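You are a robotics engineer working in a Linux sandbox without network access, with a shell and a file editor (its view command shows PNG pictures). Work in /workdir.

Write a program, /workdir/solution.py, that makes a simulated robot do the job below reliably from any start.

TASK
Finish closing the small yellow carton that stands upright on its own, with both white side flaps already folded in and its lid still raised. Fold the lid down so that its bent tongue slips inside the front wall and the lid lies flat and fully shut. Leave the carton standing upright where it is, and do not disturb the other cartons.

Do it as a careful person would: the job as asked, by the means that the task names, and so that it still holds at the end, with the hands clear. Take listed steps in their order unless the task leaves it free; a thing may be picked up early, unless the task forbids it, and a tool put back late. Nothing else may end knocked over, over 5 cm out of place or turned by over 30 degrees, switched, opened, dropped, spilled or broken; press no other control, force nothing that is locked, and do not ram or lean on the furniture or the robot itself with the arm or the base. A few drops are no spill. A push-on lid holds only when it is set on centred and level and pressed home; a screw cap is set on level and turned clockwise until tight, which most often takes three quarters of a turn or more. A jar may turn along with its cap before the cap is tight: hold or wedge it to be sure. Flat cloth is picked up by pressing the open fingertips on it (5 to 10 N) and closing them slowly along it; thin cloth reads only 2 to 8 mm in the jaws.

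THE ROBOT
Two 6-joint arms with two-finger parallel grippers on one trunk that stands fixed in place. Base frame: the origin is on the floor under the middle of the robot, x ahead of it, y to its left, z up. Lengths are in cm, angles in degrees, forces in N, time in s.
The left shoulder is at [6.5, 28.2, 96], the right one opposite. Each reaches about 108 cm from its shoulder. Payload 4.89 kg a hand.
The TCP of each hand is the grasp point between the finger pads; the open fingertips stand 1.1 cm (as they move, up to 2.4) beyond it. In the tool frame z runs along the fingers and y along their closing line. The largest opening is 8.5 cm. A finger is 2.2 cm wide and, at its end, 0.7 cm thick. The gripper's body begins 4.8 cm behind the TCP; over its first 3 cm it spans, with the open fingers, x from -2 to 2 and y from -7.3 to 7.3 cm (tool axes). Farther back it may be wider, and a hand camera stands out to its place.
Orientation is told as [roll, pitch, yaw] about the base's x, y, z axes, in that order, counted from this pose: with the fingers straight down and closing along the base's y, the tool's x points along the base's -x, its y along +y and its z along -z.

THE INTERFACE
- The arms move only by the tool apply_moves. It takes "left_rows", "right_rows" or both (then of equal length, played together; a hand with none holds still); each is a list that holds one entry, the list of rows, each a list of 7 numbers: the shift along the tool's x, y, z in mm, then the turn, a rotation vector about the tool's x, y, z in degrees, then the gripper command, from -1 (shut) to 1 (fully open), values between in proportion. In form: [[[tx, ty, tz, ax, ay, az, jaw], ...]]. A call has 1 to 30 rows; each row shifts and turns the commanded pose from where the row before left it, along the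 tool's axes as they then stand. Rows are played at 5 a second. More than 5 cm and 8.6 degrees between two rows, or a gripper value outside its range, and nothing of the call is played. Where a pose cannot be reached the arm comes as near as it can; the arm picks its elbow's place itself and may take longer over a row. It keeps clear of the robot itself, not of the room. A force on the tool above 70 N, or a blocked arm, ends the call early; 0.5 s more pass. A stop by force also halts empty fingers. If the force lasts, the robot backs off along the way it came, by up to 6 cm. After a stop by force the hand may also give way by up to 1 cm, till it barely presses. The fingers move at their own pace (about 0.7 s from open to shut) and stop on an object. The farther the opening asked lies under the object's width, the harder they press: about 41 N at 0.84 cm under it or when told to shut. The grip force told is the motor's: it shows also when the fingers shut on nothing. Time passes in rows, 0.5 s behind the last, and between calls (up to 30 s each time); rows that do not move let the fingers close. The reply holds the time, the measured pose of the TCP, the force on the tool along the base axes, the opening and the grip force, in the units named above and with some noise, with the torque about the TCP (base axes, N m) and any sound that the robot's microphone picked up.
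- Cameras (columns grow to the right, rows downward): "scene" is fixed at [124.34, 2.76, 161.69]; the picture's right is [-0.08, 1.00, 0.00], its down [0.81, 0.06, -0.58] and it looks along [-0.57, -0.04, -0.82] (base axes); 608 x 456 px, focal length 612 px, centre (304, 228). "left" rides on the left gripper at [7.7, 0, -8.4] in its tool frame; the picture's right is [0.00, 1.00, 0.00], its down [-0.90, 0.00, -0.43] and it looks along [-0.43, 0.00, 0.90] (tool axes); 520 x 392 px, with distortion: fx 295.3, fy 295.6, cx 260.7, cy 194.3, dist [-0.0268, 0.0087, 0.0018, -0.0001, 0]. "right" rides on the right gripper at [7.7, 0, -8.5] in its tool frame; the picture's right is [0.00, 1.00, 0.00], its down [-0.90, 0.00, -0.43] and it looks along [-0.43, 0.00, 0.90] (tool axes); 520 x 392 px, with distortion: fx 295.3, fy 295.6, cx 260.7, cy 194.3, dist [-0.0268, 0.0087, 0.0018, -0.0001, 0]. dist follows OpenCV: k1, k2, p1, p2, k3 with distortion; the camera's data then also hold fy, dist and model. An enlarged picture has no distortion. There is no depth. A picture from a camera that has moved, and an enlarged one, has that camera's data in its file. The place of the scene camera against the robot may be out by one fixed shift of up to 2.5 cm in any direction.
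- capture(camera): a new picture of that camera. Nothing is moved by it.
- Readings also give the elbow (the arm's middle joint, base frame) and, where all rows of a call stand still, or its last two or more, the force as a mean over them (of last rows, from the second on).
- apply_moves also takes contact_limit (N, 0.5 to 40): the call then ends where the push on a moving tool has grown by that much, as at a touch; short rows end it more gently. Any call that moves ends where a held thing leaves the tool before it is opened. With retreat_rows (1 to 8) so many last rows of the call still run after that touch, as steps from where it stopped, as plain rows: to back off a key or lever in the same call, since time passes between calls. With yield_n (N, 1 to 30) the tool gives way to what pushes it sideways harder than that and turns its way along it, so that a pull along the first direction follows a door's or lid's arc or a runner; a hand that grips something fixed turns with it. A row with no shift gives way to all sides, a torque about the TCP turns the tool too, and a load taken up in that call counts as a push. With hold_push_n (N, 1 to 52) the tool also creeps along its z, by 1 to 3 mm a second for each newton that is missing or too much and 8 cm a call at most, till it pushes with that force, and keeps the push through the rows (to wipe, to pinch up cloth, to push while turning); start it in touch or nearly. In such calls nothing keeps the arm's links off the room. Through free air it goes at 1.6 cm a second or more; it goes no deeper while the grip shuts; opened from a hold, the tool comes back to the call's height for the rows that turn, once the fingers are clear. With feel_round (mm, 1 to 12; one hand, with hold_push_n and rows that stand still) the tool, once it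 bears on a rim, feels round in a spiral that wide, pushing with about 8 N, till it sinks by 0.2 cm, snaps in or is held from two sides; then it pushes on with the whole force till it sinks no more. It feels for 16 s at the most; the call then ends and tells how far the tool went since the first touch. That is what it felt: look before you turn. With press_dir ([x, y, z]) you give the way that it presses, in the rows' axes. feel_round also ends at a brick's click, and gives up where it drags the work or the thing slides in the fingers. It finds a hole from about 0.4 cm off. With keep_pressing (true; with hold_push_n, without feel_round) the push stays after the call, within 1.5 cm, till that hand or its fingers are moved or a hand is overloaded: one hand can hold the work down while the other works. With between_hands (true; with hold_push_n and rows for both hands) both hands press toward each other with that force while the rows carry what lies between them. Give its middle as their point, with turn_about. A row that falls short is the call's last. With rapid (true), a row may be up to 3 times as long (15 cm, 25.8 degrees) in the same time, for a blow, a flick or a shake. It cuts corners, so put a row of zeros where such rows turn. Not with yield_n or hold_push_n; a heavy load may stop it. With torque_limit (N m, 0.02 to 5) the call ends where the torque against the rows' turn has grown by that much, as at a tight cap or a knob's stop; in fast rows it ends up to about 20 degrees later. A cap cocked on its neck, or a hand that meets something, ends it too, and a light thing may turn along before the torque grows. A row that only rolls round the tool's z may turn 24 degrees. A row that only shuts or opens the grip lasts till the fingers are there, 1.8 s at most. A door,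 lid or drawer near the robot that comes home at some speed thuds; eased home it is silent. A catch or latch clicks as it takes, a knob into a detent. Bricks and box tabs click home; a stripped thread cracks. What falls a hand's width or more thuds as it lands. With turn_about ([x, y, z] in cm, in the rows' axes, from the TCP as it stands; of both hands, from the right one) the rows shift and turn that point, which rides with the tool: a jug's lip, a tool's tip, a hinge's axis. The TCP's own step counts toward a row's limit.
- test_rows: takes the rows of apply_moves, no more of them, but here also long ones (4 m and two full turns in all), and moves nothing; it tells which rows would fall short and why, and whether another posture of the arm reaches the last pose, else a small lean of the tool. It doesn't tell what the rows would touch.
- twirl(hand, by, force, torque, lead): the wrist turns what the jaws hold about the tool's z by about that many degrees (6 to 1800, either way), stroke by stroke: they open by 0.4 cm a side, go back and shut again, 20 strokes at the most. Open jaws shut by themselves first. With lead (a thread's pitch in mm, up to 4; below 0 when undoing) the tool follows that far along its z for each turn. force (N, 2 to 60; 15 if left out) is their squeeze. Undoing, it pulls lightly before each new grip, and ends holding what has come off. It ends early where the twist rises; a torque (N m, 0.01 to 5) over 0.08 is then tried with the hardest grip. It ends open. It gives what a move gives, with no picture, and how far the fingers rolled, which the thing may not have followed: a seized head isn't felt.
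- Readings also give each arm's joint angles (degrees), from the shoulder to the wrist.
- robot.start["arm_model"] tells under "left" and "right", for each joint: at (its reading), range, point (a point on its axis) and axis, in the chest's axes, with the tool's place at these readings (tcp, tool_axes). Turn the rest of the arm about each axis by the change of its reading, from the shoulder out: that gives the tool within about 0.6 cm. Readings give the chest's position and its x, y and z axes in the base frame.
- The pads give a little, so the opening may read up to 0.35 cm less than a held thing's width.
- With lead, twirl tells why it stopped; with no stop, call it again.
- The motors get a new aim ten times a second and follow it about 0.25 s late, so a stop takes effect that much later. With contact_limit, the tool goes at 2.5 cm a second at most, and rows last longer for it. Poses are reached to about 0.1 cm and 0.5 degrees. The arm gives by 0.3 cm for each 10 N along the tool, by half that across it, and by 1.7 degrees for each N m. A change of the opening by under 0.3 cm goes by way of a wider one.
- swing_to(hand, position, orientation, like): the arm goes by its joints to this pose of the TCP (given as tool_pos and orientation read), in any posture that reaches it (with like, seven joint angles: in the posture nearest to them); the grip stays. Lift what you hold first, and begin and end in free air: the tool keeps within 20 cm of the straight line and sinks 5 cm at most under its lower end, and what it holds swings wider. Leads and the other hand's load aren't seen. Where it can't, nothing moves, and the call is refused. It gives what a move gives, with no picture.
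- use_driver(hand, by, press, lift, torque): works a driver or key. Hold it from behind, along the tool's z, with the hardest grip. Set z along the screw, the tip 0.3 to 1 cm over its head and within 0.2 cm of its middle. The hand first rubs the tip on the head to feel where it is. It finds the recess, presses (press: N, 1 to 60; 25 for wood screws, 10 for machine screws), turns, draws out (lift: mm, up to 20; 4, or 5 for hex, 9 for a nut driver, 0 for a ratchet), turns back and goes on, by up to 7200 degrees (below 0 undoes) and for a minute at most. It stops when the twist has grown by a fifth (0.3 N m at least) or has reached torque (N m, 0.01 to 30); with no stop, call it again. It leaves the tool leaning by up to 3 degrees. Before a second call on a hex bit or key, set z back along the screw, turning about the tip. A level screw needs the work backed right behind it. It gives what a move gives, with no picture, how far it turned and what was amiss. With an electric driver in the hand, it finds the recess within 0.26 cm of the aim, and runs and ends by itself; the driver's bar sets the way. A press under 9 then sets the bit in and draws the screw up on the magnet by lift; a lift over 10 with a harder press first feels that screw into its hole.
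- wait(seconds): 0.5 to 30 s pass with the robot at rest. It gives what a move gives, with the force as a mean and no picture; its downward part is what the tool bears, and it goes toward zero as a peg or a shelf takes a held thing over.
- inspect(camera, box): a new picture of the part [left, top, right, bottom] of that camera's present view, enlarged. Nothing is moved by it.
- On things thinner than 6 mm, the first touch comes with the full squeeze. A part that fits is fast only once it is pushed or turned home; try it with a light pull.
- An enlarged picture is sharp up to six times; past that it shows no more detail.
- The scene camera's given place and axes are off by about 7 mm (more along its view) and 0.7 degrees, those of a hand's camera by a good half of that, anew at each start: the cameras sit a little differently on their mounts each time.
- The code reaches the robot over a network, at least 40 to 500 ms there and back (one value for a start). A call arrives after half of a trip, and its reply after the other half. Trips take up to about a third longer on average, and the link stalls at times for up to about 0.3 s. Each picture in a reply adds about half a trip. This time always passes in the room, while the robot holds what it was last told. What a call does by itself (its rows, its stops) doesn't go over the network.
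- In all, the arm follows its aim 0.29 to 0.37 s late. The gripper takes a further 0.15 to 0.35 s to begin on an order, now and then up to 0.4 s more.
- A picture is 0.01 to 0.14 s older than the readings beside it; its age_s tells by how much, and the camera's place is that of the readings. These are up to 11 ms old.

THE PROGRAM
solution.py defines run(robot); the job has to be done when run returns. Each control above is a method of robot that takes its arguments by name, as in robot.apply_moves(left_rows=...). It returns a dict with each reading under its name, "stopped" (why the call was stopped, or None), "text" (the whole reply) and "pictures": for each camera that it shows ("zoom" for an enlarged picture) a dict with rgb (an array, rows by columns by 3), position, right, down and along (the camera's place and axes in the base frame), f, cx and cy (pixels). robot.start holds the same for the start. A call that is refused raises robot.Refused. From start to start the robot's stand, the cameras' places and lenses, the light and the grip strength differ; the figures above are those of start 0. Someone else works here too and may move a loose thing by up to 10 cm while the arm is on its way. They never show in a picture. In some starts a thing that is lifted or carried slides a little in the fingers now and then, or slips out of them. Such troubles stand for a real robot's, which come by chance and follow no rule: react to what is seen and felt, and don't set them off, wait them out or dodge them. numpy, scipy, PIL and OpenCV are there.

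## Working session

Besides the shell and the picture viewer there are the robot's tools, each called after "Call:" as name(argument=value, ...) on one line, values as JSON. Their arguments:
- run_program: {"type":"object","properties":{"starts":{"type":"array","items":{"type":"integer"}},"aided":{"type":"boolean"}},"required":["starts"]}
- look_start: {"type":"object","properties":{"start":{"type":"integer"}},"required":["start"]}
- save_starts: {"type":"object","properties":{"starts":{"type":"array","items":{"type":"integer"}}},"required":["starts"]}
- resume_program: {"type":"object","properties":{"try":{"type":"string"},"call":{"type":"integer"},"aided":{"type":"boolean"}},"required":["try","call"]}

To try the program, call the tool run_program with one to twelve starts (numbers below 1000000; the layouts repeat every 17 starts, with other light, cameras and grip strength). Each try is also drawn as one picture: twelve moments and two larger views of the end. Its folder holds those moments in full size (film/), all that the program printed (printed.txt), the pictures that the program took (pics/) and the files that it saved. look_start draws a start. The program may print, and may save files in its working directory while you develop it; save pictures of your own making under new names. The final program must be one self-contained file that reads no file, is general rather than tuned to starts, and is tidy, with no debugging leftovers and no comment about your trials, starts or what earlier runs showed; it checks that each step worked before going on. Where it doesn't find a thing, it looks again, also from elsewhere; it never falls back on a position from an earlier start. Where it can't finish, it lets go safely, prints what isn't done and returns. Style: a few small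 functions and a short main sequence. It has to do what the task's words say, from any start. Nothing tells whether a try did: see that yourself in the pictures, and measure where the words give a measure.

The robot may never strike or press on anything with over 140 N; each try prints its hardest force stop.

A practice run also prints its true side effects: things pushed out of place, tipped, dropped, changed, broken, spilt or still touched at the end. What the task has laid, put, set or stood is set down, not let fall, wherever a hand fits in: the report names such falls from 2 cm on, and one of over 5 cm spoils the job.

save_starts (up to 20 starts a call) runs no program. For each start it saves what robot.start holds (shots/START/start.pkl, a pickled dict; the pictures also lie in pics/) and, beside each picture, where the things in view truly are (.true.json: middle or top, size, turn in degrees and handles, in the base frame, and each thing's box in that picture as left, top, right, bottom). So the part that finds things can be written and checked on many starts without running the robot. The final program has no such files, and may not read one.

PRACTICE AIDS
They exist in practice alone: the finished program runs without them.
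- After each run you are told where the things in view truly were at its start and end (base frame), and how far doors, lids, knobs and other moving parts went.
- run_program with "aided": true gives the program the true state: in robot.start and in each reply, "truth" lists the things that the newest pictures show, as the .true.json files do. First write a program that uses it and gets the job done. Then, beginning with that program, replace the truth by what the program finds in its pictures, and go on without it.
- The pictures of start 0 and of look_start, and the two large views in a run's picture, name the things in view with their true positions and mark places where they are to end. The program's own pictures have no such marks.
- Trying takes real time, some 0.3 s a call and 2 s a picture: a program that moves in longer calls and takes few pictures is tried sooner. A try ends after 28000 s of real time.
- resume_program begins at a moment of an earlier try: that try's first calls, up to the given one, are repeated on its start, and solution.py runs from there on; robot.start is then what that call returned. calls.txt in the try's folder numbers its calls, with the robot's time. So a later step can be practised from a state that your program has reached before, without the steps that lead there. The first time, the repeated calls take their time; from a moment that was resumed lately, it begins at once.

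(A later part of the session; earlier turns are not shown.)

View /workdir/pics/scenes0.png

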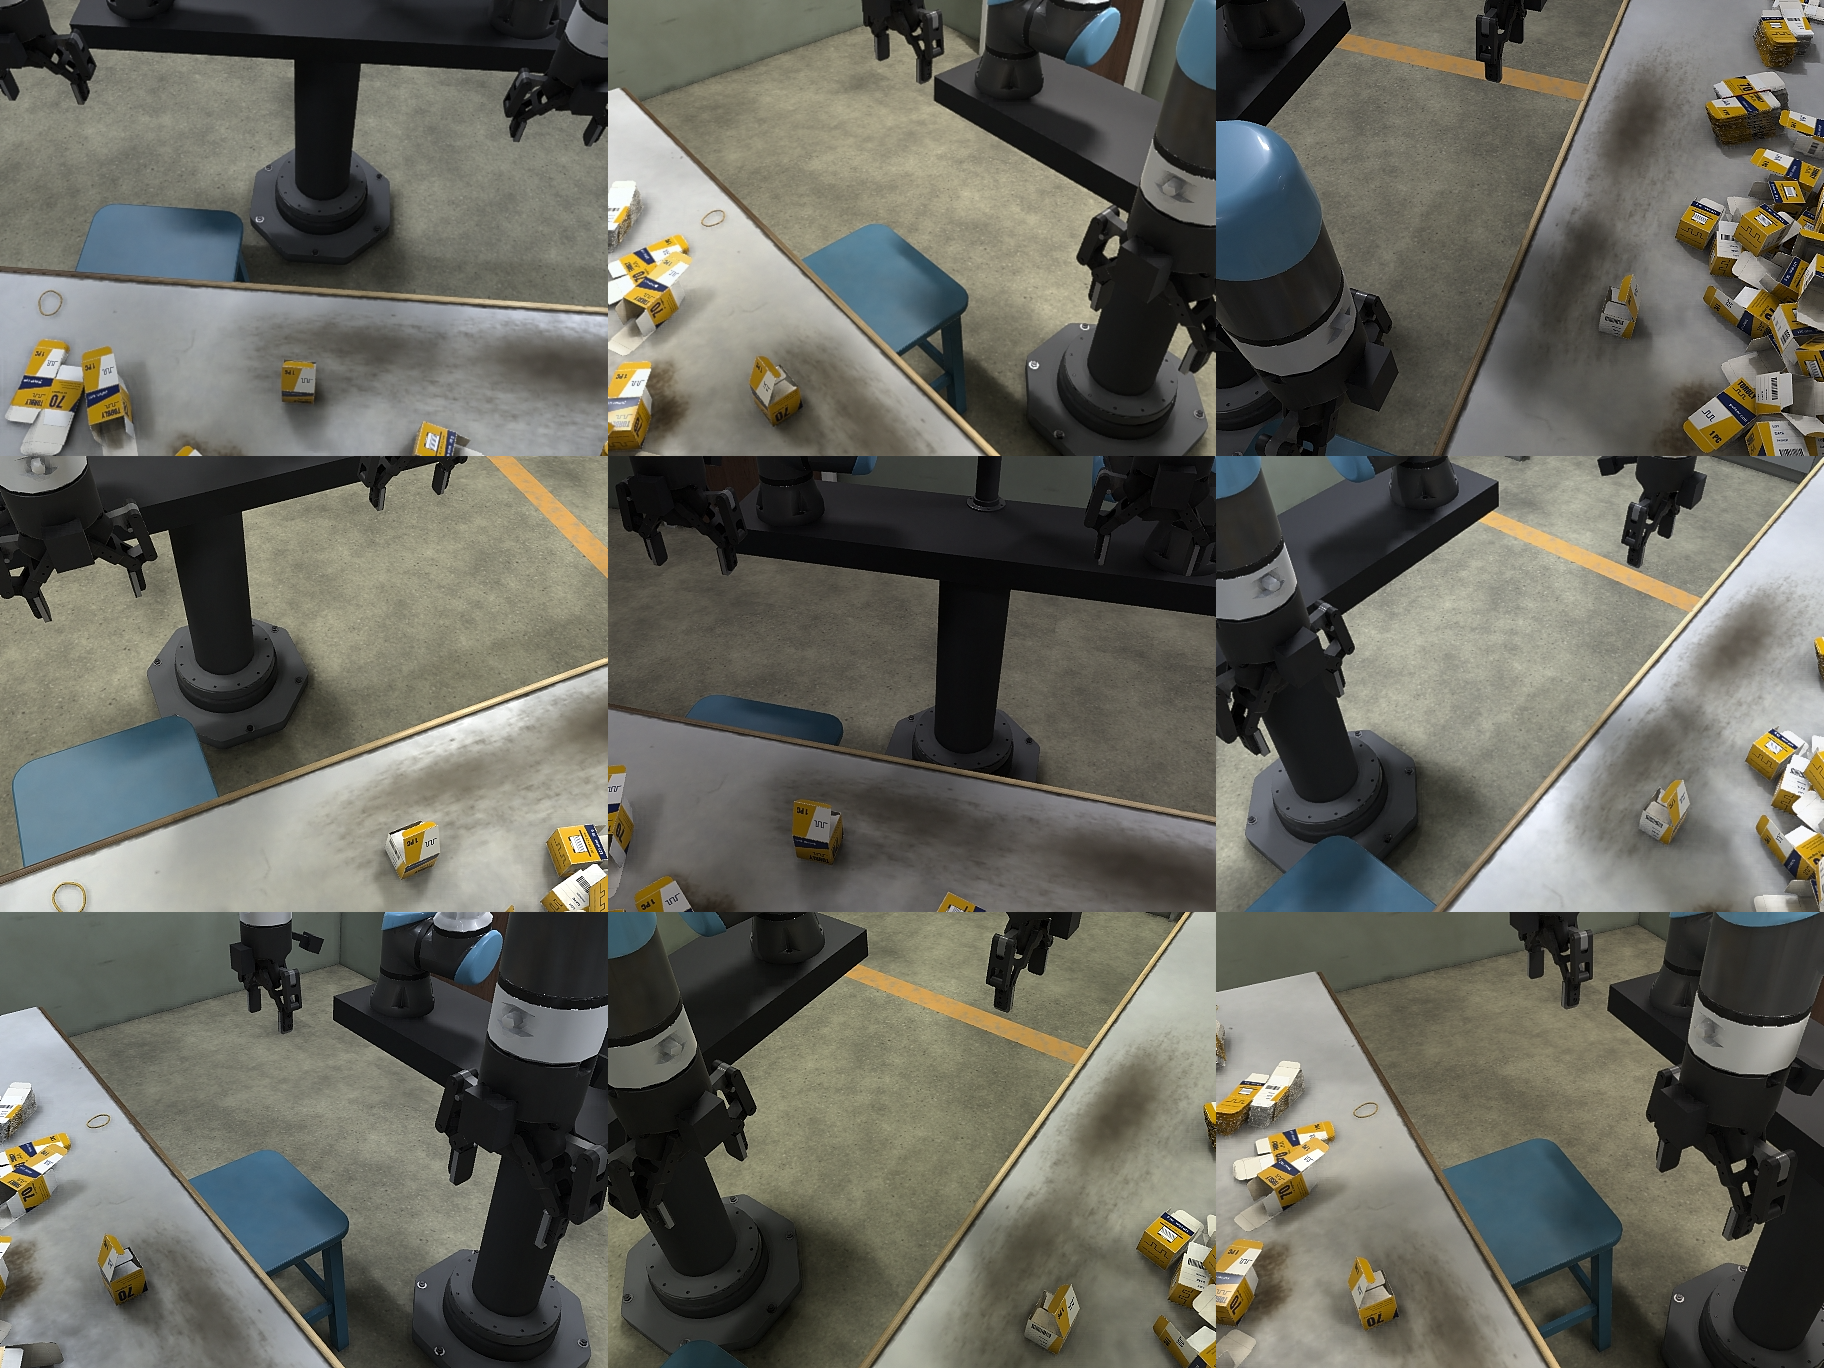

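View /workdir/pics/scenes1.png

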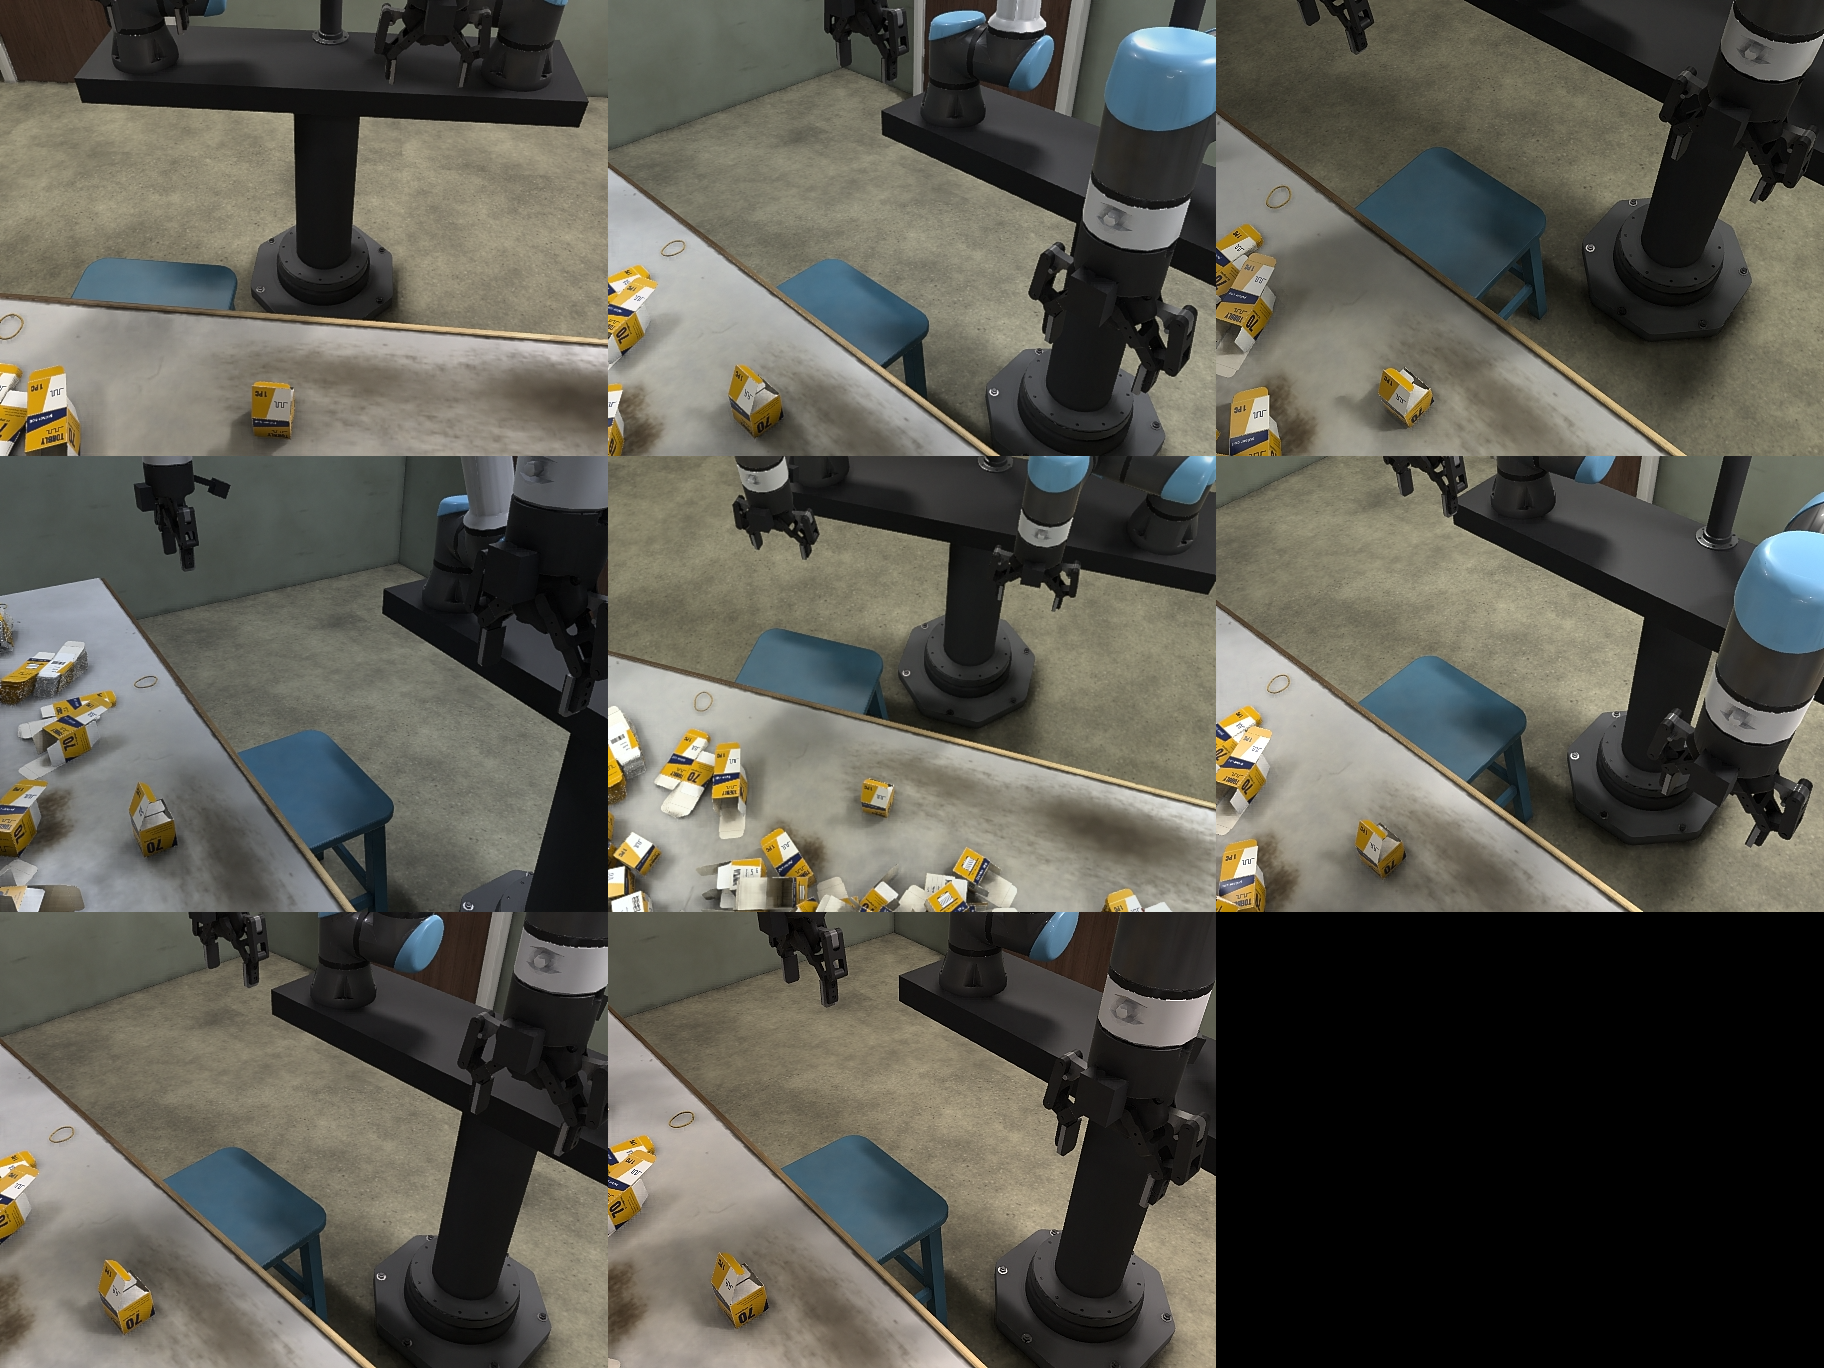

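```bash
cd /workdir; mkdir -p dev; cat > dev/kin.py <<'E'
import pickle, numpy as np
from scipy.spatial.transform import Rotation as Rot
from scipy.optimize import least_squares
S=pickle.load(open('/workdir/shots/0/start.pkl','rb'))
M=S['arm_model']; CH=np.array([0,0,96.])
def fk(hand,q,pts=False):
    m=M[hand]; R=np.eye(3); t=np.zeros(3); P=[]
    for i in range(7):
        a=np.array(m['axis'][i]); p=np.array(m['point'][i])
        P.append(R@p+t+CH)
        if np.linalg.norm(a)<.1: continue
        Ri=Rot.from_rotvec(a/np.linalg.norm(a)*np.radians(q[i]-m['at'][i])).as_matrix()
        t=t+R@(p-Ri@p); R=R@Ri
    out=(R@np.array(m['tcp'])+t+CH, R@np.array(m['tool_axes']).T)
    return out+(np.array(P),) if pts else out
def ik(hand,p,R,q0=None):
    m=M[hand]; q0=np.array(m['at'] if q0 is None else q0,float)
    idx=[0,1,3,4,5,6]
    def f(x):
        q=q0.copy(); q[idx]=x
        a,B=fk(hand,q)
        return np.r_[a-p, 30*Rot.from_matrix(B@R.T).as_rotvec()]
    r=least_squares(f,q0[idx],method='lm')
    q=q0.copy(); q[idx]=r.x
    return q,np.linalg.norm(r.fun)
def path_ik(hand,p,R,q0=None,n=8):
    q=np.array(M[hand]['at'] if q0 is None else q0,float)
    p0,R0=fk(hand,q); rv=Rot.from_matrix(R@R0.T).as_rotvec()
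    for k in range(1,n+1):
        q,e=ik(hand,p0+(p-p0)*k/n,Rot.from_rotvec(rv*k/n).as_matrix()@R0,q)
    return q,e
R0=np.diag([-1.,1,-1])
def ori(az,lean,spin):
    return Rot.from_euler('ZYZ',[az,-lean,spin],degrees=True).as_matrix()@R0
if __name__=='__main__':
    np.set_printoptions(precision=0,suppress=True)
    for hand in ['right']:
      for az in (0,30,60):
        for lean in (0,15,30,45,60,80):
            q,e=path_ik(hand,np.array([92,0,84.]),ori(az,lean,0))
            print(hand,az,lean,q,round(e,2))
E
python3 dev/kin.py
```

```text
right 0 0 [18. 82.  0.  0. 86. 89. 18.] 3.0
right 0 15 [ 19.  72.   0.  24. 110.  95.  19.] 0.0
right 0 30 [ 21.  65.   0.  46. 139. 100.  18.] 0.0
right 0 45 [ 22.  65.   0.  56. 163. 105.  16.] 0.0
right 0 60 [ 23.  69.   0.  58. 185. 110.  12.] 0.0
right 0 80 [ 24.  80.   0.  50. 209. 113.   4.] 0.0
right 30 0 [ 18.  82.   0.   0.  86.  89. -12.] 3.0
right 30 15 [ 17.  70.   0.  28. 113.  87. -12.] 0.0
right 30 30 [ 16.  63.   0.  50. 142.  83. -12.] 0.0
right 30 45 [ 15.  62.   0.  61. 168.  80. -10.] 0.0
right 30 60 [ 15.  66.   0.  65. 190.  77.  -8.] 0.0
right 30 80 [ 14.  76.   0.  59. 215.  74.  -3.] 0.0
right 60 0 [ 18.  82.   0.   0.  86.  89. -42.] 2.99
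right 60 15 [ 15.  73.   0.  21. 105.  80. -44.] 0.0
right 60 30 [ 13.  65.   0.  44. 130.  68. -43.] 0.0
right 60 45 [ 10.  64.   0.  55. 152.  57. -40.] 0.0
right 60 60 [  8.  68.   0.  58. 173.  47. -33.] 0.0
right 60 80 [  6.  81.   0.  46. 201.  37. -13.] 0.0
```

```bash
cd /workdir; cat > dev/lib.py <<'E'
import numpy as np, cv2, pickle
from scipy.spatial.transform import Rotation as Rot
np.set_printoptions(precision=2,suppress=True,linewidth=160)
DOWN=np.diag([-1.,1,-1])
def ori(az,lean,spin=0):
    return Rot.from_euler('ZYZ',[az,-lean,spin],degrees=True).as_matrix()@DOWN
class Rig:
    def __init__(s,robot):
        s.robot=robot; s.last=dict(robot.start)
        s.jaw={h:float(np.clip(s.last[h+'_finger_gap']/4.25-1,-1,1)) for h in('left','right')}
    def note(s,r):
        s.last.update(r); return r
    def pose(s,h):
        return np.array(s.last[h+'_tool_pos'],float),Rot.from_euler('xyz',s.last[h+'_orientation'],degrees=True).as_matrix()@DOWN
    def rows(s,h,way,step=3.,turn=8.):
        p,R=s.pose(h); rows=[]
        for p1,R1 in way:
            p1=np.array(p1,float)
            rv=Rot.from_matrix(R.T@R1).as_rotvec()
            n=int(max(1,np.ceil(np.linalg.norm(p1-p)/step),np.ceil(np.degrees(np.linalg.norm(rv))/turn)))
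            d=(p1-p)/n; dR=Rot.from_rotvec(rv/n).as_matrix()
            for k in range(n):
                rows.append([*map(float,10*R.T@d),*map(float,np.degrees(rv/n)),s.jaw[h]]); R=R@dR
            p=p1
        return rows
    def play(s,h,rows,**kw):
        for i in range(0,len(rows),30):
            r=s.note(s.robot.apply_moves(**{h+'_rows':[rows[i:i+30]]},**kw))
            if r['stopped']: print('STOPPED',r['stopped']); break
        return r
    def move(s,h,p,R=None,step=3.,turn=8.,**kw):
        if R is None: R=s.pose(h)[1]
        return s.play(h,s.rows(h,[(p,R)],step,turn),**kw)
    def grip(s,h,gap,n=1):
        s.jaw[h]=float(np.clip(gap/4.25-1,-1,1))
        return s.play(h,[[0,0,0,0,0,0,s.jaw[h]]]*n)
    def state(s,h,tag=''):
        l=s.last
        print(tag,'t',l['time'],h,l[h+'_tool_pos'],l[h+'_orientation'],'F',l[h+'_contact_force'],'gap',l[h+'_finger_gap'],l[h+'_gripper_force'], [x for x in l['text'].split('\n') if 'sound' in x or 'heard' in x])
def truth(r,c=None):
    out={}
    for t in r.get('truth',[]):
        if c is None:
            if t['name']=='carton lid' and t['centre'][2]>83.5 and abs(t['pivot'][2]-82.5)<.2 and abs(t['axis'][2])<.05 and abs(t['centre'][1])<16: out[t['name']]=t
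        elif np.linalg.norm(np.array(t['centre'][:2])-c[:2])<6: out[t['name']]=t
    return out
def centre(r):
    t=truth(r)['carton lid']; a=np.array(t['axis']); back=np.array([-a[1],a[0],0])
    c=np.array(t['pivot'])-2.22*back; c[2]=78; return c,np.degrees(np.arctan2(back[1],back[0]))
def brief(r,c):
    return ' | '.join(f"{k} {t['centre']} {t.get('now',(t.get('yaw'),t.get('tilt')))}" for k,t in truth(r,c).items())
def project(pic,P):
    d=np.atleast_2d(P)-pic['position']; z=d@pic['along']
    return np.c_[pic['cx']+pic['f']*(d@pic['right'])/z,pic['cy']+pic.get('fy',pic['f'])*(d@pic['down'])/z],z
def zoom(rig,cam,P,half,pic=None):
    if pic is None:
        pic=rig.robot.start['pictures']['scene'] if cam=='scene' and 'scene' in rig.robot.start['pictures'] else rig.robot.capture(camera=cam)['pictures'][cam]
    (uv,),(z,)=project(pic,P); r=pic['f']*half/z; H,W=pic['rgb'].shape[:2]
    box=[max(0,uv[0]-r*4/3),max(0,uv[1]-r),min(W,uv[0]+r*4/3),min(H,uv[1]+r)]
    return rig.robot.inspect(camera=cam,box=[int(b) for b in box])
E
cat > dev/e1.py <<'E'
def run(robot):
    g=Rig(robot); c,yaw=centre(robot.start); print(c,yaw)
    mid=c+[0,0,4.5]
    r=zoom(g,'scene',mid,5); print(brief(r,c)); print(r['text']); print({k:(v if k!='rgb' else v.shape) for k,v in r['pictures']['zoom'].items()})
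    for h,az,lean,d in [('right',0,10,17),('right',0,40,17),('right',45,35,17),('right',90,45,17)]:
        R=ori(az,lean)
        look=R@np.array([-.25,0,.97])
        p=mid-d*look-R@np.array([7.7,0,-8.5])
        r=g.move(h,p,R); g.state(h,str(p)); print(list(r['pictures']),r['text'])
        r=zoom(g,h,mid,5); print(truth(r,c))
    r=zoom(g,h,mid+[0,0,2],2.5)
    robot.wait(seconds=30)
    r=zoom(g,h,mid,5); print(truth(r,c))
E
cat dev/lib.py dev/e1.py > solution.py
```

```text
(no output)
```

Call:
run_program(starts=[2], aided=true)

```text
start 2: the program ran to its end; ended at 48 s after 18 calls; force stops 0; side effects: none; picture: runs/003_start2/film.png
truly, at the start (base frame, cm): carton lid middle [88.2, 0.0, 84.5], turned to 25.0 degrees (shut 90.0, open 0.0); top tuck middle [86.2, -27.9, 83.2], turned to 0.0 degrees (shut 90.0, open 0.0); rubber band middle [76.4, -39.2, 78.1], turned 22.0 degrees; top lid middle [88.7, -26.9, 82.8], turned to -8.0 degrees (shut 90.0, open 0.0); top tuck middle [83.4, -36.6, 78.8], turned to 0.0 degrees (shut 90.0, open 0.0); top tuck middle [83.4, -36.4, 78.6], turned to 0.0 degrees (shut 90.0, open 0.0); top tuck middle [83.4, -36.2, 78.4], turned to 0.0 degrees (shut 90.0, open 0.0); top tuck middle [83.5, -36.1, 78.3], turned to 0.0 degrees (shut 90.0, open 0.0); top tuck middle [83.5, -35.9, 78.1], turned to 0.0 degrees (shut 90.0, open 0.0); top lid middle [86.2, -36.7, 78.8], turned to 0.0 degrees (shut 90.0, open 0.0); top far-side dust flap middle [87.6, -32.4, 78.8], turned to 0.0 degrees (shut 90.0, open 0.0); top far-side dust flap middle [89.0, -24.4, 80.4], turned to 10.0 degrees (shut 90.0, open 0.0); carton panel middle [92.8, -25.2, 82.5], turned to 86.0 degrees (shut 0.0, open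 90.0); carton panel middle [90.8, -32.4, 78.8], turned to -0.0 degrees (shut 0.0, open 90.0); carton panel middle [91.9, -23.0, 80.3], turned to 86.0 degrees (shut 0.0, open 90.0); carton panel middle [90.7, -36.8, 78.8], turned to -0.0 degrees (shut 0.0, open 90.0)
truly, at the end (base frame, cm): carton lid middle [88.2, 0.0, 84.5], turned to 25.0 degrees (shut 90.0, open 0.0); lid tuck middle [86.9, 0.0, 86.0], turned to 100.0 degrees (shut 90.0, open 0.0); label-side dust flap middle [86.9, -1.1, 82.3], turned to 90.0 degrees (shut 90.0, open 0.0); far-side dust flap middle [87.1, 1.1, 82.3], turned to 90.0 degrees (shut 90.0, open 0.0); open carton middle [87.0, 0.0, 80.2], turned -90.0 degrees; lid tuck middle [97.8, 6.6, 80.2], turned to -0.0 degrees (shut 90.0, open 0.0); carton lid middle [100.6, -12.1, 82.2], turned to 4.7 degrees (shut 90.0, open 0.0); lid tuck middle [98.9, -14.3, 82.0], turned to 0.0 degrees (shut 90.0, open 0.0); carton lid middle [100.3, 5.3, 80.2], turned to 4.0 degrees (shut 90.0, open 0.0); lid tuck middle [102.5, -3.4, 78.2], turned to -0.0 degrees (shut 90.0, open 0.0); far-side dust flap middle [102.2, 6.5, 82.1], turned to 15.4 degrees (shut 90.0, open 0.0); open carton middle [103.2, -8.5, 80.2], turned -37.0 degrees; label-side dust flap middle [106.3, -8.9, 88.3], turned to 0.6 degrees (shut 90.0, open 0.0); label-side dust flap middle [104.4, 0.7, 80.4], turned to -3.0 degrees (shut 90.0, open 0.0); label-side dust flap middle [103.0, -12.3, 80.1], turned to 6.4 degrees (shut 90.0, open 0.0); open carton middle [107.1, -7.6, 84.8], turned -163.0 degrees
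truly, parts that move: carton lid turns from 90 (shut) to 0 (open) degrees: 25 at the start, 25 to 25 on the way, 25 at the end; top tuck turns from 90 (shut) to 0 (open) degrees: 0 at the start, 0 to 0 on the way, 0 at the end; top lid turns from 90 (shut) to 0 (open) degrees: -8 at the start, -8 to -8 on the way, -8 at the end; top tuck turns from 90 (shut) to 0 (open) degrees: 0 at the start, 0 to 0 on the way, 0 at the end; top tuck turns from 90 (shut) to 0 (open) degrees: 0 at the start, 0 to 0 on the way, 0 at the end; top tuck turns from 90 (shut) to 0 (open) degrees: 0 at the start, 0 to 0 on the way, 0 at the end; top tuck turns from 90 (shut) to 0 (open) degrees: 0 at the start, 0 to 0 on the way, 0 at the end; top tuck turns from 90 (shut) to 0 (open) degrees: 0 at the start, 0 to 0 on the way, 0 at the end
.03, -3.2, 90.62]
right_orientation: [0.2, -44.9, 89.9]
right_contact_force: [0.7, 0.1, -0.7]
right_wrist_torque: [0.04, -0.01, -0.01]
right_finger_gap: 8.51
right_gripper_force: 0.0
right_joint angles: [5.8, 57.1, 0.0, 51.1, 113.8, 45.4, -81.9]
right_elbow: [41.46, -37.55, 119.61]
right joints allow a turn about the tool's z of: [250.0, -90.0]
chest position: [0.02, -0.0, 96.01]
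chest axes: [[1.0, 0.0, -0.0001], [0.0, 1.0, 0.0], [0.0001, 0.0, 1.0]]
{'carton lid': {'name': 'carton lid', 'centre': [88.2, 0.0, 84.5], 'handles': [[87.7, 0.0, 85.6]], 'moves': 'turns', 'axis': [0.0, -1.0, 0.0], 'pivot': [89.2, 0.0, 82.5], 'now': 25.0, 'shut_open': [90.0, 0.0]}, 'lid tuck': {'name': 'lid tuck', 'centre': [86.9, 0.0, 86.0], 'handles': [[86.5, 0.0, 85.8]], 'moves': 'turns', 'axis': [0.0, -1.0, 0.0], 'pivot': [87.4, 0.0, 86.4], 'now': 100.0, 'shut_open': [90.0, 0.0]}, 'label-side dust flap': {'name': 'label-side dust flap', 'centre': [86.9, -1.1, 82.3], 'handles': [[87.0, -0.5, 82.3]], 'moves': 'turns', 'axis': [-1.0, 0.0, 0.0], 'pivot': [87.0, -2.2, 82.3], 'now': 90.0, 'shut_open': [90.0, 0.0]}, 'far-side dust flap': {'name': 'far-side dust flap', 'centre': [87.1, 1.1, 82.3], 'handles': [[87.0, 0.5, 82.3]], 'moves': 'turns', 'axis': [1.0, 0.0, 0.0], 'pivot': [87.0, 2.2, 82.3], 'now': 90.0, 'shut_open': [90.0, 0.0]}, 'open carton': {'name': 'open carton', 'centre': [87.0, 0.0, 80.2], 'size': [4.5, 4.5, 4.5], 'yaw': -90.0, 'tilt': 0, 'foot_top_z': [78.0, 82.5]}}
{'carton lid': {'name': 'carton lid', 'centre': [88.2, 0.0, 84.5], 'handles': [[87.7, 0.0, 85.6]], 'moves': 'turns', 'axis': [0.0, -1.0, 0.0], 'pivot': [89.2, 0.0, 82.5], 'now': 25.0, 'shut_open': [90.0, 0.0]}, 'lid tuck': {'name': 'lid tuck', 'centre': [86.9, 0.0, 86.0], 'handles': [[86.5, 0.0, 85.8]], 'moves': 'turns', 'axis': [0.0, -1.0, 0.0], 'pivot': [87.4, 0.0, 86.4], 'now': 100.0, 'shut_open': [90.0, 0.0]}, 'label-side dust flap': {'name': 'label-side dust flap', 'centre': [86.9, -1.1, 82.3], 'handles': [[87.0, -0.5, 82.3]], 'moves': 'turns', 'axis': [-1.0, 0.0, 0.0], 'pivot': [87.0, -2.2, 82.3], 'now': 90.0, 'shut_open': [90.0, 0.0]}, 'far-side dust flap': {'name': 'far-side dust flap', 'centre':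 [87.1, 1.1, 82.3], 'handles': [[87.0, 0.5, 82.3]], 'moves': 'turns', 'axis': [1.0, 0.0, 0.0], 'pivot': [87.0, 2.2, 82.3], 'now': 90.0, 'shut_open': [90.0, 0.0]}, 'open carton': {'name': 'open carton', 'centre': [87.0, 0.0, 80.2], 'size': [4.5, 4.5, 4.5], 'yaw': -90.0, 'tilt': 0, 'foot_top_z': [78.0, 82.5]}}
```

```bash
cd /workdir/runs/003_start2; ls . pics film; head -c 2500 printed.txt; cat calls.txt | cut -c1-200; cat > /workdir/dev/mont.py <<'E'
import sys
from PIL import Image, ImageDraw
out,cols,w=sys.argv[1],int(sys.argv[2]),int(sys.argv[3]); fs=sys.argv[4:]
h=w*3//4; W=Image.new('RGB',(w*cols,h*((len(fs)+cols-1)//cols)))
for i,f in enumerate(fs):
    im=Image.open(f).convert('RGB'); s=min(w/im.width,h/im.height); im=im.resize((int(im.width*s),int(im.height*s)),Image.LANCZOS)
    ImageDraw.Draw(im).text((2,2),f.replace('runs/','').replace('pics/','')[-36:],fill=(255,0,255)); W.paste(im,(w*(i%cols),h*(i//cols)))
W.save('/workdir/pics/'+out)
E
python3 /workdir/dev/mont.py m1.png 3 600 pics/*zoom.png
```

```text
.:
calls.txt
film
film.png
pics
printed.txt
solution.py

film:
00_0s.png
01_0s.png
02_5s.png
03_5s.png
04_10s.png
05_10s.png
06_16s.png
07_16s.png
08_47s.png
09_47s.png
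10_48s.png
11_48s.png

pics:
000_left.json
000_left.png
000_right.json
000_right.png
000_scene.json
000_scene.png
001_zoom.json
001_zoom.png
003_right.json
003_right.png
004_zoom.json
004_zoom.png
007_right.json
007_right.png
008_zoom.json
008_zoom.png
011_right.json
011_right.png
012_zoom.json
012_zoom.png
014_right.json
014_right.png
015_zoom.json
015_zoom.png
016_right.json
016_right.png
017_zoom.json
017_zoom.png
021_right.json
021_right.png
022_zoom.json
022_zoom.png
[86.98  0.   78.  ] 0.0
carton lid [88.2, 0.0, 84.5] 25.0
5.90 times; it has an f, cx and cy of its own
{'position': array([ 87.34, -45.99, 152.14]), 'right': array([0.95, 0.32, 0.  ]), 'down': array([ 0.25, -0.74, -0.62]), 'along': array([-0.2 ,  0.59, -0.78]), 'f': 3697.7, 'cx': -336.5, 'cy': -188.2, 'age_s': 0.08, 'rgb': (456, 608, 3)}
[88.99  0.   90.97] t 4.1 right [88.82, -0.02, 90.69] [0.1, -9.9, 0.0] F [0.3, 0.2, 0.9] gap 8.51 0.1 []
[] time: 4.1
left_tool_pos: [63.36, 22.45, 100.15]
left_orientation: [0.0, 0.0, 0.0]
left_contact_force: [-0.7, 0.4, -0.1]
left_wrist_torque: [-0.02, 0.0, 0.0]
left_finger_gap: 8.5
left_gripper_force: 0.0
left_joint angles: [6.1, 16.3, 0.0, 92.2, 108.5, 90.0, 6.0]
left_elbow: [17.91, 39.8, 136.64]
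right_tool_pos: [88.82, -0.02, 90.69]
right_orientation: [0.1, -9.9, 0.0]
right_contact_force: [0.3, 0.2, 0.9]
right_wrist_torque: [-0.04, 0.0, -0.03]
right_finger_gap: 8.51
right_gripper_force: 0.1
right_joint angles: [19.4, 66.8, 0.0, 23.0, 99.2, 93.2, 19.1]
right_elbow: [42.71, -28.23, 112.59]
right joints allow a turn about the tool's z of: [150.0, -190.0]
chest position: [0.02, 0.01, 96.01]
chest axes: [[1.0, 0.0001, 0.0], [-0.0001, 1.0, -0.0001], [0.0, 0.0001, 1.0]]
{'carton lid': {'name': 'carton lid', 'centre': [88.2, 0.0, 84.5], 'handles': [[87.7, 0.0, 85.6]], 'moves': 'turns', 'axis': [0.0, -1.0, 0.0], 'pivot': [89.2, 0.0, 82.5], 'now': 25.0, 'shut_open': [90.0, 0.0]}, 'lid tuck': {'name': 'lid tuck', 'centre': [86.9, 0.0, 86.0], 'handles': [[86.5, 0.0, 85.8]], 'moves': 'turns', 'axis': [0.0, -1.0, 0.0], 'pivot': [87.4, 0.0, 86.4], 'now': 100.0, 'shut_open': [90.0, 0.0]}, 'far-side dust flap': {'name': 'far-side dust flap', 'centre': [87.1, 1.1, 82.3], 'handles': [[87.0, 0.5, 82.3]], 'moves': 'turns', 'axis': [1.0, 0.0, 0.0], 'pivot': [87.0, 2.2, 82.3], 'now': 90.0, 'shut_open': [90.0, 0.0]}, 'label-side dust flap': {'name': 'label-side dust flap', 'centre': [86.9, -1.1, 82.3], 'handles': [[87.0, -0.5, 82.3]], 'moves': 'turns', 'axis': [-1.0, 0.0, 0.0], 'pivot': [87.0, -2.2, 82.3], 'now': 90.0, 'shut_open': [90.0, 0.0]}, 'open carton': {'name': 'open carton', 'centre': [87.0, 0.0, 80.2], 'size': [4.5, 4.5, 4.5], 'yaw': -90.0, 'tilt': 0, 'foot_top_z': [78.0, 82.5]}}
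[84.49  0.   90.84] t 7.1 right [84.55, -0.13, 90.93] [0.0, -39.9, -0.1] F [0.1, 0.9, 0.1] gap 8.51 0.1 []
[] time: 7.1
left_tool_pos: [63.35, 22.43, 100.16]
left_orientation: [0.0, 0.0, 0.0]
left_contact_force: [0.2, -0.1, 0.2]
left_wrist_torque: [0.0, 01 0.2 s inspect
2 4.1 s apply_moves
3 4.4 s capture
4 5.0 s inspect
5 7.1 s apply_moves
6 7.5 s capture
7 8.0 s inspect
8 10.4 s apply_moves
9 10.8 s capture
10 11.4 s inspect
11 13.8 s apply_moves
12 14.3 s capture
13 14.8 s inspect
14 15.4 s capture
15 16.0 s inspect
16 47.0 s wait
17 47.4 s capture
18 48.0 s inspect
```

View /workdir/pics/m1.png

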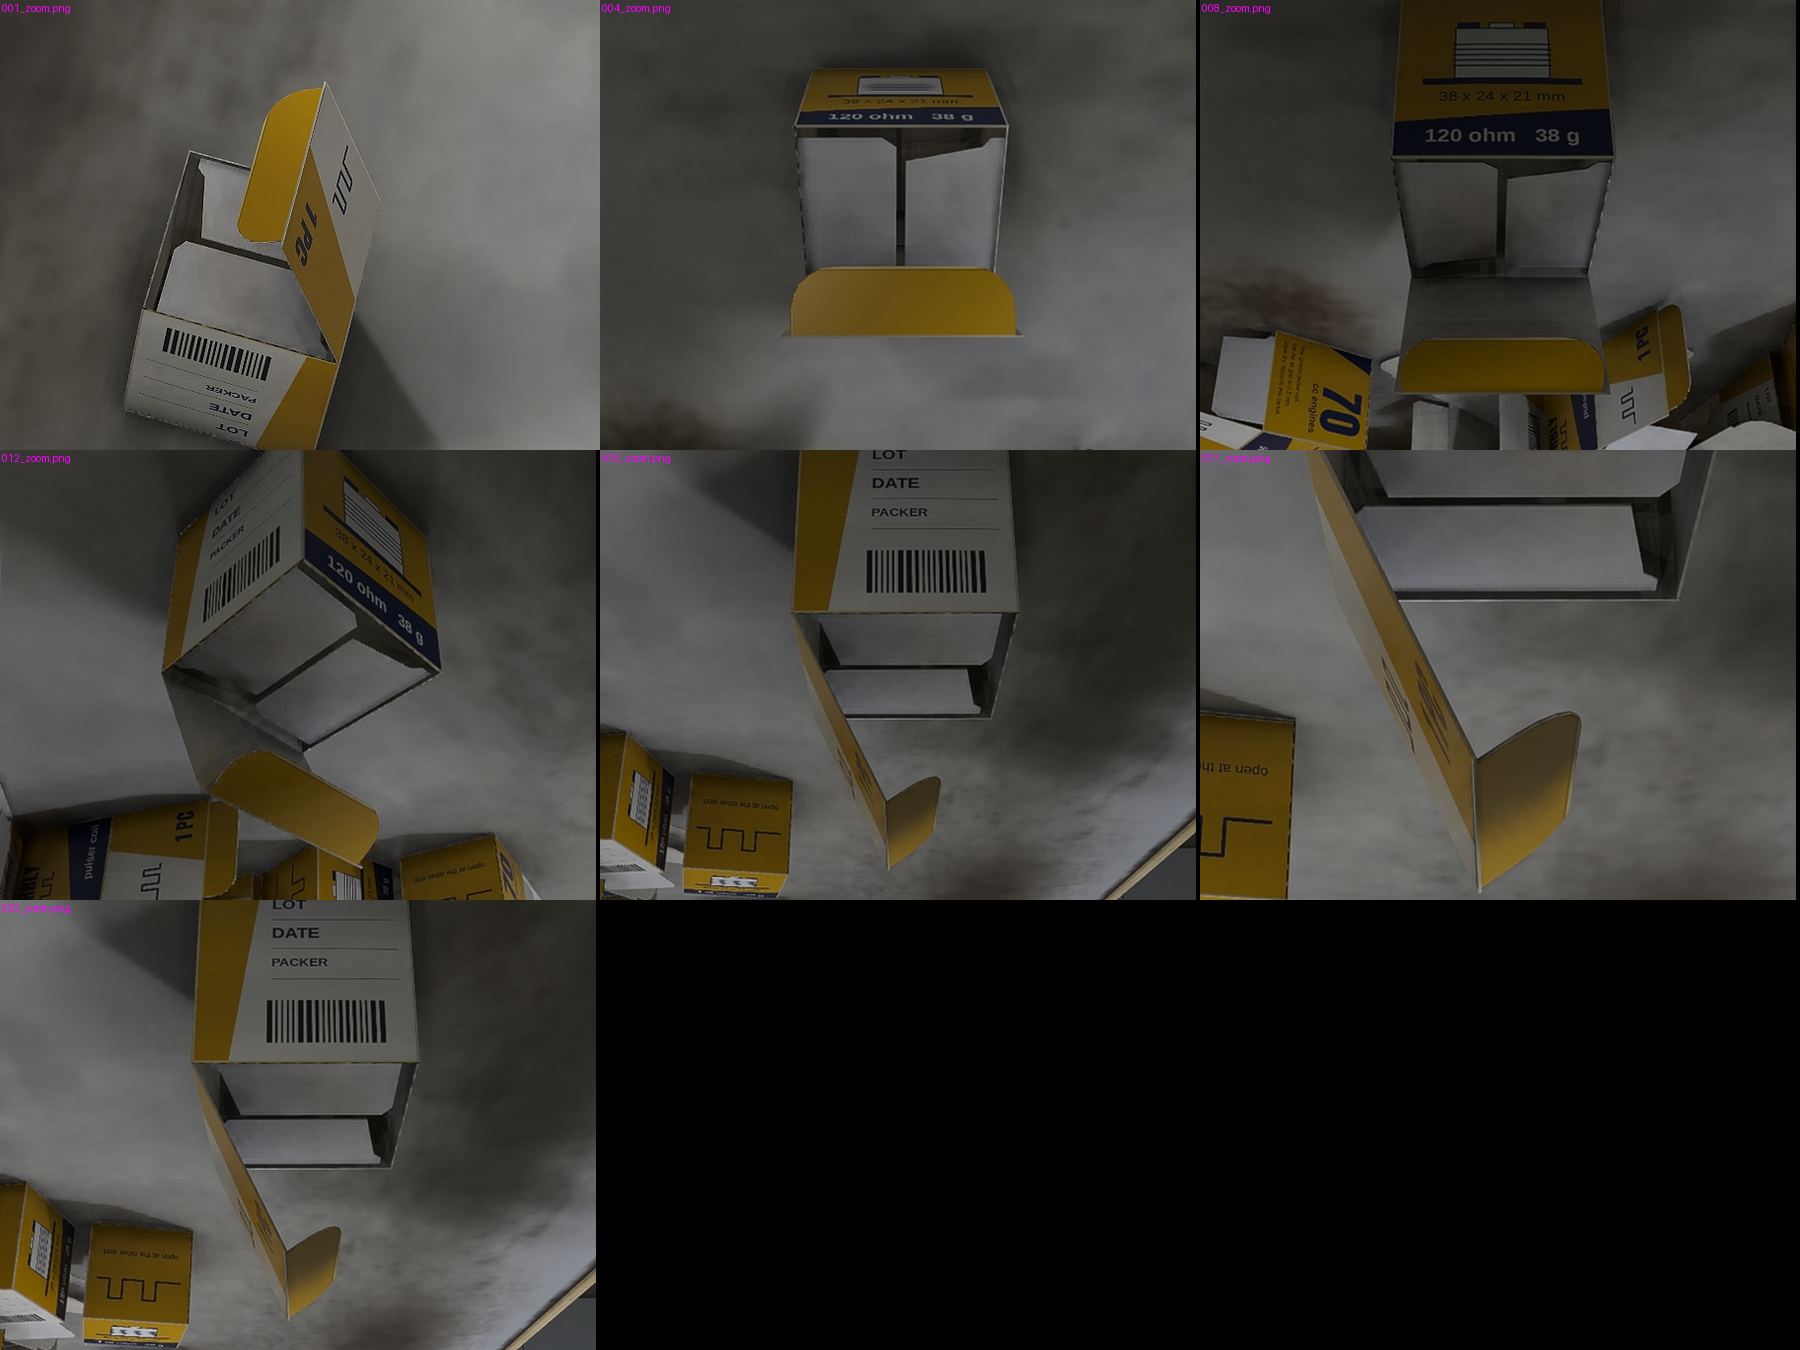

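```bash
cd /workdir; cat > dev/e2.py <<'E'
def run(robot):
    g=Rig(robot); c,yaw=centre(robot.start); print(c,yaw)
    mid=c+[0,0,4.]
    R=ori(-80,50); look=R@np.array([-.35,0,.94])
    g.move('left',mid-27*look-R@np.array([7.7,0,-8.5]),R); g.state('left')
    pic=robot.capture(camera='left')['pictures']['left']
    R=ori(0,20); tip=R@np.array([1.1,0,2.4]); hinge=c+[2.22,0,4.47]
    def at(th,r=3.7):
        th=np.radians(th); return hinge+r*np.array([-np.sin(th),0,np.cos(th)])-tip
    g.jaw['right']=-1.
    g.move('right',at(10)+[0,0,5],R)
    r=zoom(g,'left',mid,5,pic); print(brief(r,c))
    for th in (10,20,30,40,50,60,70,75,80,85,88,91):
        g.move('right',at(th),R,step=.3); g.state('right',f'{th} {at(th)}')
        r=zoom(g,'left',mid,5,pic); print('    ',brief(r,c))
    g.move('right',at(90)+[0,0,5],R,step=1)
    r=zoom(g,'left',mid,5,pic); print(brief(r,c))
    robot.wait(seconds=10)
    r=zoom(g,'left',mid,5,pic); print(brief(r,c))
E
cat dev/lib.py dev/e2.py > solution.py
```

```text
(no output)
```

Call:
run_program(starts=[2], aided=true)

```text
start 2: the program ran to its end; ended at 50 s after 32 calls; force stops 0; side effects: none; picture: runs/004_start2/film.png
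truly, at the start (base frame, cm): carton lid middle [88.2, 0.0, 84.5], turned to 25.0 degrees (shut 90.0, open 0.0); top tuck middle [86.2, -27.9, 83.2], turned to 0.0 degrees (shut 90.0, open 0.0); rubber band middle [76.4, -39.2, 78.1], turned 22.0 degrees; top lid middle [88.7, -26.9, 82.8], turned to -8.0 degrees (shut 90.0, open 0.0); top tuck middle [83.4, -36.6, 78.8], turned to 0.0 degrees (shut 90.0, open 0.0); top tuck middle [83.4, -36.4, 78.6], turned to 0.0 degrees (shut 90.0, open 0.0); top tuck middle [83.4, -36.2, 78.4], turned to 0.0 degrees (shut 90.0, open 0.0); top tuck middle [83.5, -36.1, 78.3], turned to 0.0 degrees (shut 90.0, open 0.0); top tuck middle [83.5, -35.9, 78.1], turned to 0.0 degrees (shut 90.0, open 0.0); top lid middle [86.2, -36.7, 78.8], turned to 0.0 degrees (shut 90.0, open 0.0); top far-side dust flap middle [87.6, -32.4, 78.8], turned to 0.0 degrees (shut 90.0, open 0.0); top far-side dust flap middle [89.0, -24.4, 80.4], turned to 10.0 degrees (shut 90.0, open 0.0); carton panel middle [92.8, -25.2, 82.5], turned to 86.0 degrees (shut 0.0, open 90.0); carton panel middle [90.8, -32.4, 78.8], turned to -0.0 degrees (shut 0.0, open 90.0); carton panel middle [91.9, -23.0, 80.3], turned to 86.0 degrees (shut 0.0, open 90.0); carton panel middle [90.7, -36.8, 78.8], turned to -0.0 degrees (shut 0.0, open 90.0)
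truly, at the end (base frame, cm): carton lid middle [86.8, 0.0, 82.4], turned to 90.0 degrees (shut 90.0, open 0.0); label-side dust flap middle [86.7, -1.1, 82.3], turned to 90.0 degrees (shut 90.0, open 0.0); far-side dust flap middle [86.9, 1.1, 82.3], turned to 90.0 degrees (shut 90.0, open 0.0); lid tuck middle [84.9, 0.0, 81.8], turned to 99.2 degrees (shut 90.0, open 0.0); open carton middle [86.8, 0.0, 80.2], turned -90.0 degrees; open carton middle [94.6, 18.2, 80.2], turned -15.0 degrees; far-side dust flap middle [93.3, 21.8, 80.1], turned to 0.2 degrees (shut 90.0, open 0.0); label-side dust flap middle [99.0, 17.3, 82.5], turned to -2.3 degrees (shut 90.0, open 0.0); lid tuck middle [97.8, 6.6, 80.2], turned to -0.0 degrees (shut 90.0, open 0.0); label-side dust flap middle [97.4, 20.7, 80.4], turned to 2.9 degrees (shut 90.0, open 0.0); open carton middle [102.4, 15.8, 85.0], turned -39.0 degrees; carton lid middle [100.3, 5.3, 80.2], turned to 4.0 degrees (shut 90.0, open 0.0); open carton middle [99.5, 14.2, 80.3], turned -82.0 degrees; lid tuck middle [100.9, 11.5, 82.5], turned to 0.0 degrees (shut 90.0, open 0.0); carton lid middle [95.7, 22.5, 78.1], turned to -0.2 degrees (shut 90.0, open 0.0); far-side dust flap middle [102.2, 6.5, 82.1], turned to 15.4 degrees (shut 90.0, open 0.0)
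truly, parts that move: carton lid turns from 90 (shut) to 0 (open) degrees: 25 at the start, 25 to 25 on the way, 25 at the end; top tuck turns from 90 (shut) to 0 (open) degrees: 0 at the start, 0 to 0 on the way, 0 at the end; top lid turns from 90 (shut) to 0 (open) degrees: -8 at the start, -8 to -8 on the way, -8 at the end; top tuck turns from 90 (shut) to 0 (open) degrees: 0 at the start, 0 to 0 on the way, 0 at the end; top tuck turns from 90 (shut) to 0 (open) degrees: 0 at the start, 0 to 0 on the way, 0 at the end; top tuck turns from 90 (shut) to 0 (open) degrees: 0 at the start, 0 to 0 on the way, 0 at the end; top tuck turns from 90 (shut) to 0 (open) degrees: 0 at the start, 0 to 0 on the way, 0 at the end; top tuck turns from 90 (shut) to 0 (open) degrees: 0 at the start, 0 to 0 on the way, 0 at the end
uck [85.2, 0.0, 84.1] 100.0 | far-side dust flap [87.0, 1.1, 82.3] 90.0 | label-side dust flap [86.8, -1.1, 82.3] 90.0 | open carton [86.9, 0.0, 80.2] (-90.0, 0)
70 [85.94  0.   86.37] t 25.6 right [85.97, -0.06, 86.35] [0.2, -19.7, -0.1] F [-0.1, 0.6, 0.3] gap 0.01 32.6 []
     carton lid [87.0, 0.0, 83.2] 69.9 | lid tuck [85.0, 0.0, 83.3] 100.0 | label-side dust flap [86.8, -1.1, 82.3] 90.0 | far-side dust flap [87.0, 1.1, 82.3] 90.0 | open carton [86.9, 0.0, 80.2] (-90.0, 0)
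75 [85.84  0.   86.06] t 27.6 right [85.77, 0.09, 86.15] [-0.2, -20.3, 0.1] F [0.2, 0.8, 0.6] gap 0.01 33.4 []
     carton lid [86.9, 0.0, 83.1] 73.8 | lid tuck [84.9, 0.0, 83.0] 100.0 | label-side dust flap [86.8, -1.1, 82.3] 90.0 | far-side dust flap [87.0, 1.1, 82.3] 90.0 | open carton [86.9, 0.0, 80.2] (-90.0, 0)
80 [85.77  0.   85.74] t 29.7 right [85.82, 0.12, 85.62] [-0.2, -20.3, 0.1] F [-1.1, 0.6, -0.7] gap 0.01 33.0 []
     carton lid [86.9, 0.0, 82.8] 81.5 | lid tuck [84.9, 0.0, 82.5] 99.5 | label-side dust flap [86.8, -1.1, 82.3] 90.0 | far-side dust flap [87.0, 1.1, 82.3] 90.0 | open carton [86.9, 0.0, 80.2] (-90.0, 0)
85 [85.73  0.   85.42] t 31.5 right [85.72, -0.03, 85.47] [0.2, -19.6, -0.1] F [-0.7, -0.4, 0.5] gap 0.01 32.5 ['heard: click']
     carton lid [86.8, 0.0, 82.4] 90.0 | label-side dust flap [86.7, -1.1, 82.3] 90.0 | far-side dust flap [87.0, 1.1, 82.3] 90.0 | lid tuck [84.9, 0.0, 81.8] 99.2 | open carton [86.8, 0.0, 80.2] (-90.0, 0)
88 [85.72  0.   85.23] t 33.3 right [85.78, 0.0, 85.27] [-0.2, -20.2, 0.1] F [0.7, -0.2, -0.6] gap 0.01 33.2 []
     carton lid [86.8, 0.0, 82.4] 90.0 | label-side dust flap [86.7, -1.1, 82.3] 90.0 | far-side dust flap [87.0, 1.1, 82.3] 90.0 | lid tuck [84.9, 0.0, 81.8] 99.2 | open carton [86.8, 0.0, 80.2] (-90.0, 0)
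91 [85.71  0.   85.04] t 35.1 right [85.69, -0.04, 85.11] [0.0, -20.1, 0.0] F [-0.4, -0.4, 1.4] gap 0.01 30.9 []
     carton lid [86.8, 0.0, 82.5] 90.0 | label-side dust flap [86.7, -1.1, 82.3] 90.0 | far-side dust flap [86.9, 1.1, 82.3] 90.0 | lid tuck [84.9, 0.0, 81.8] 99.2 | open carton [86.8, 0.0, 80.3] (-90.0, 1)
carton lid [86.8, 0.0, 82.4] 90.0 | label-side dust flap [86.7, -1.1, 82.3] 90.0 | far-side dust flap [86.9, 1.1, 82.3] 90.0 | lid tuck [84.9, 0.0, 81.8] 99.2 | open carton [86.8, 0.0, 80.2] (-90.0, 0)
carton lid [86.8, 0.0, 82.4] 90.0 | label-side dust flap [86.7, -1.1, 82.3] 90.0 | far-side dust flap [86.9, 1.1, 82.3] 90.0 | lid tuck [84.9, 0.0, 81.8] 99.2 | open carton [86.8, 0.0, 80.2] (-90.0, 0)
```

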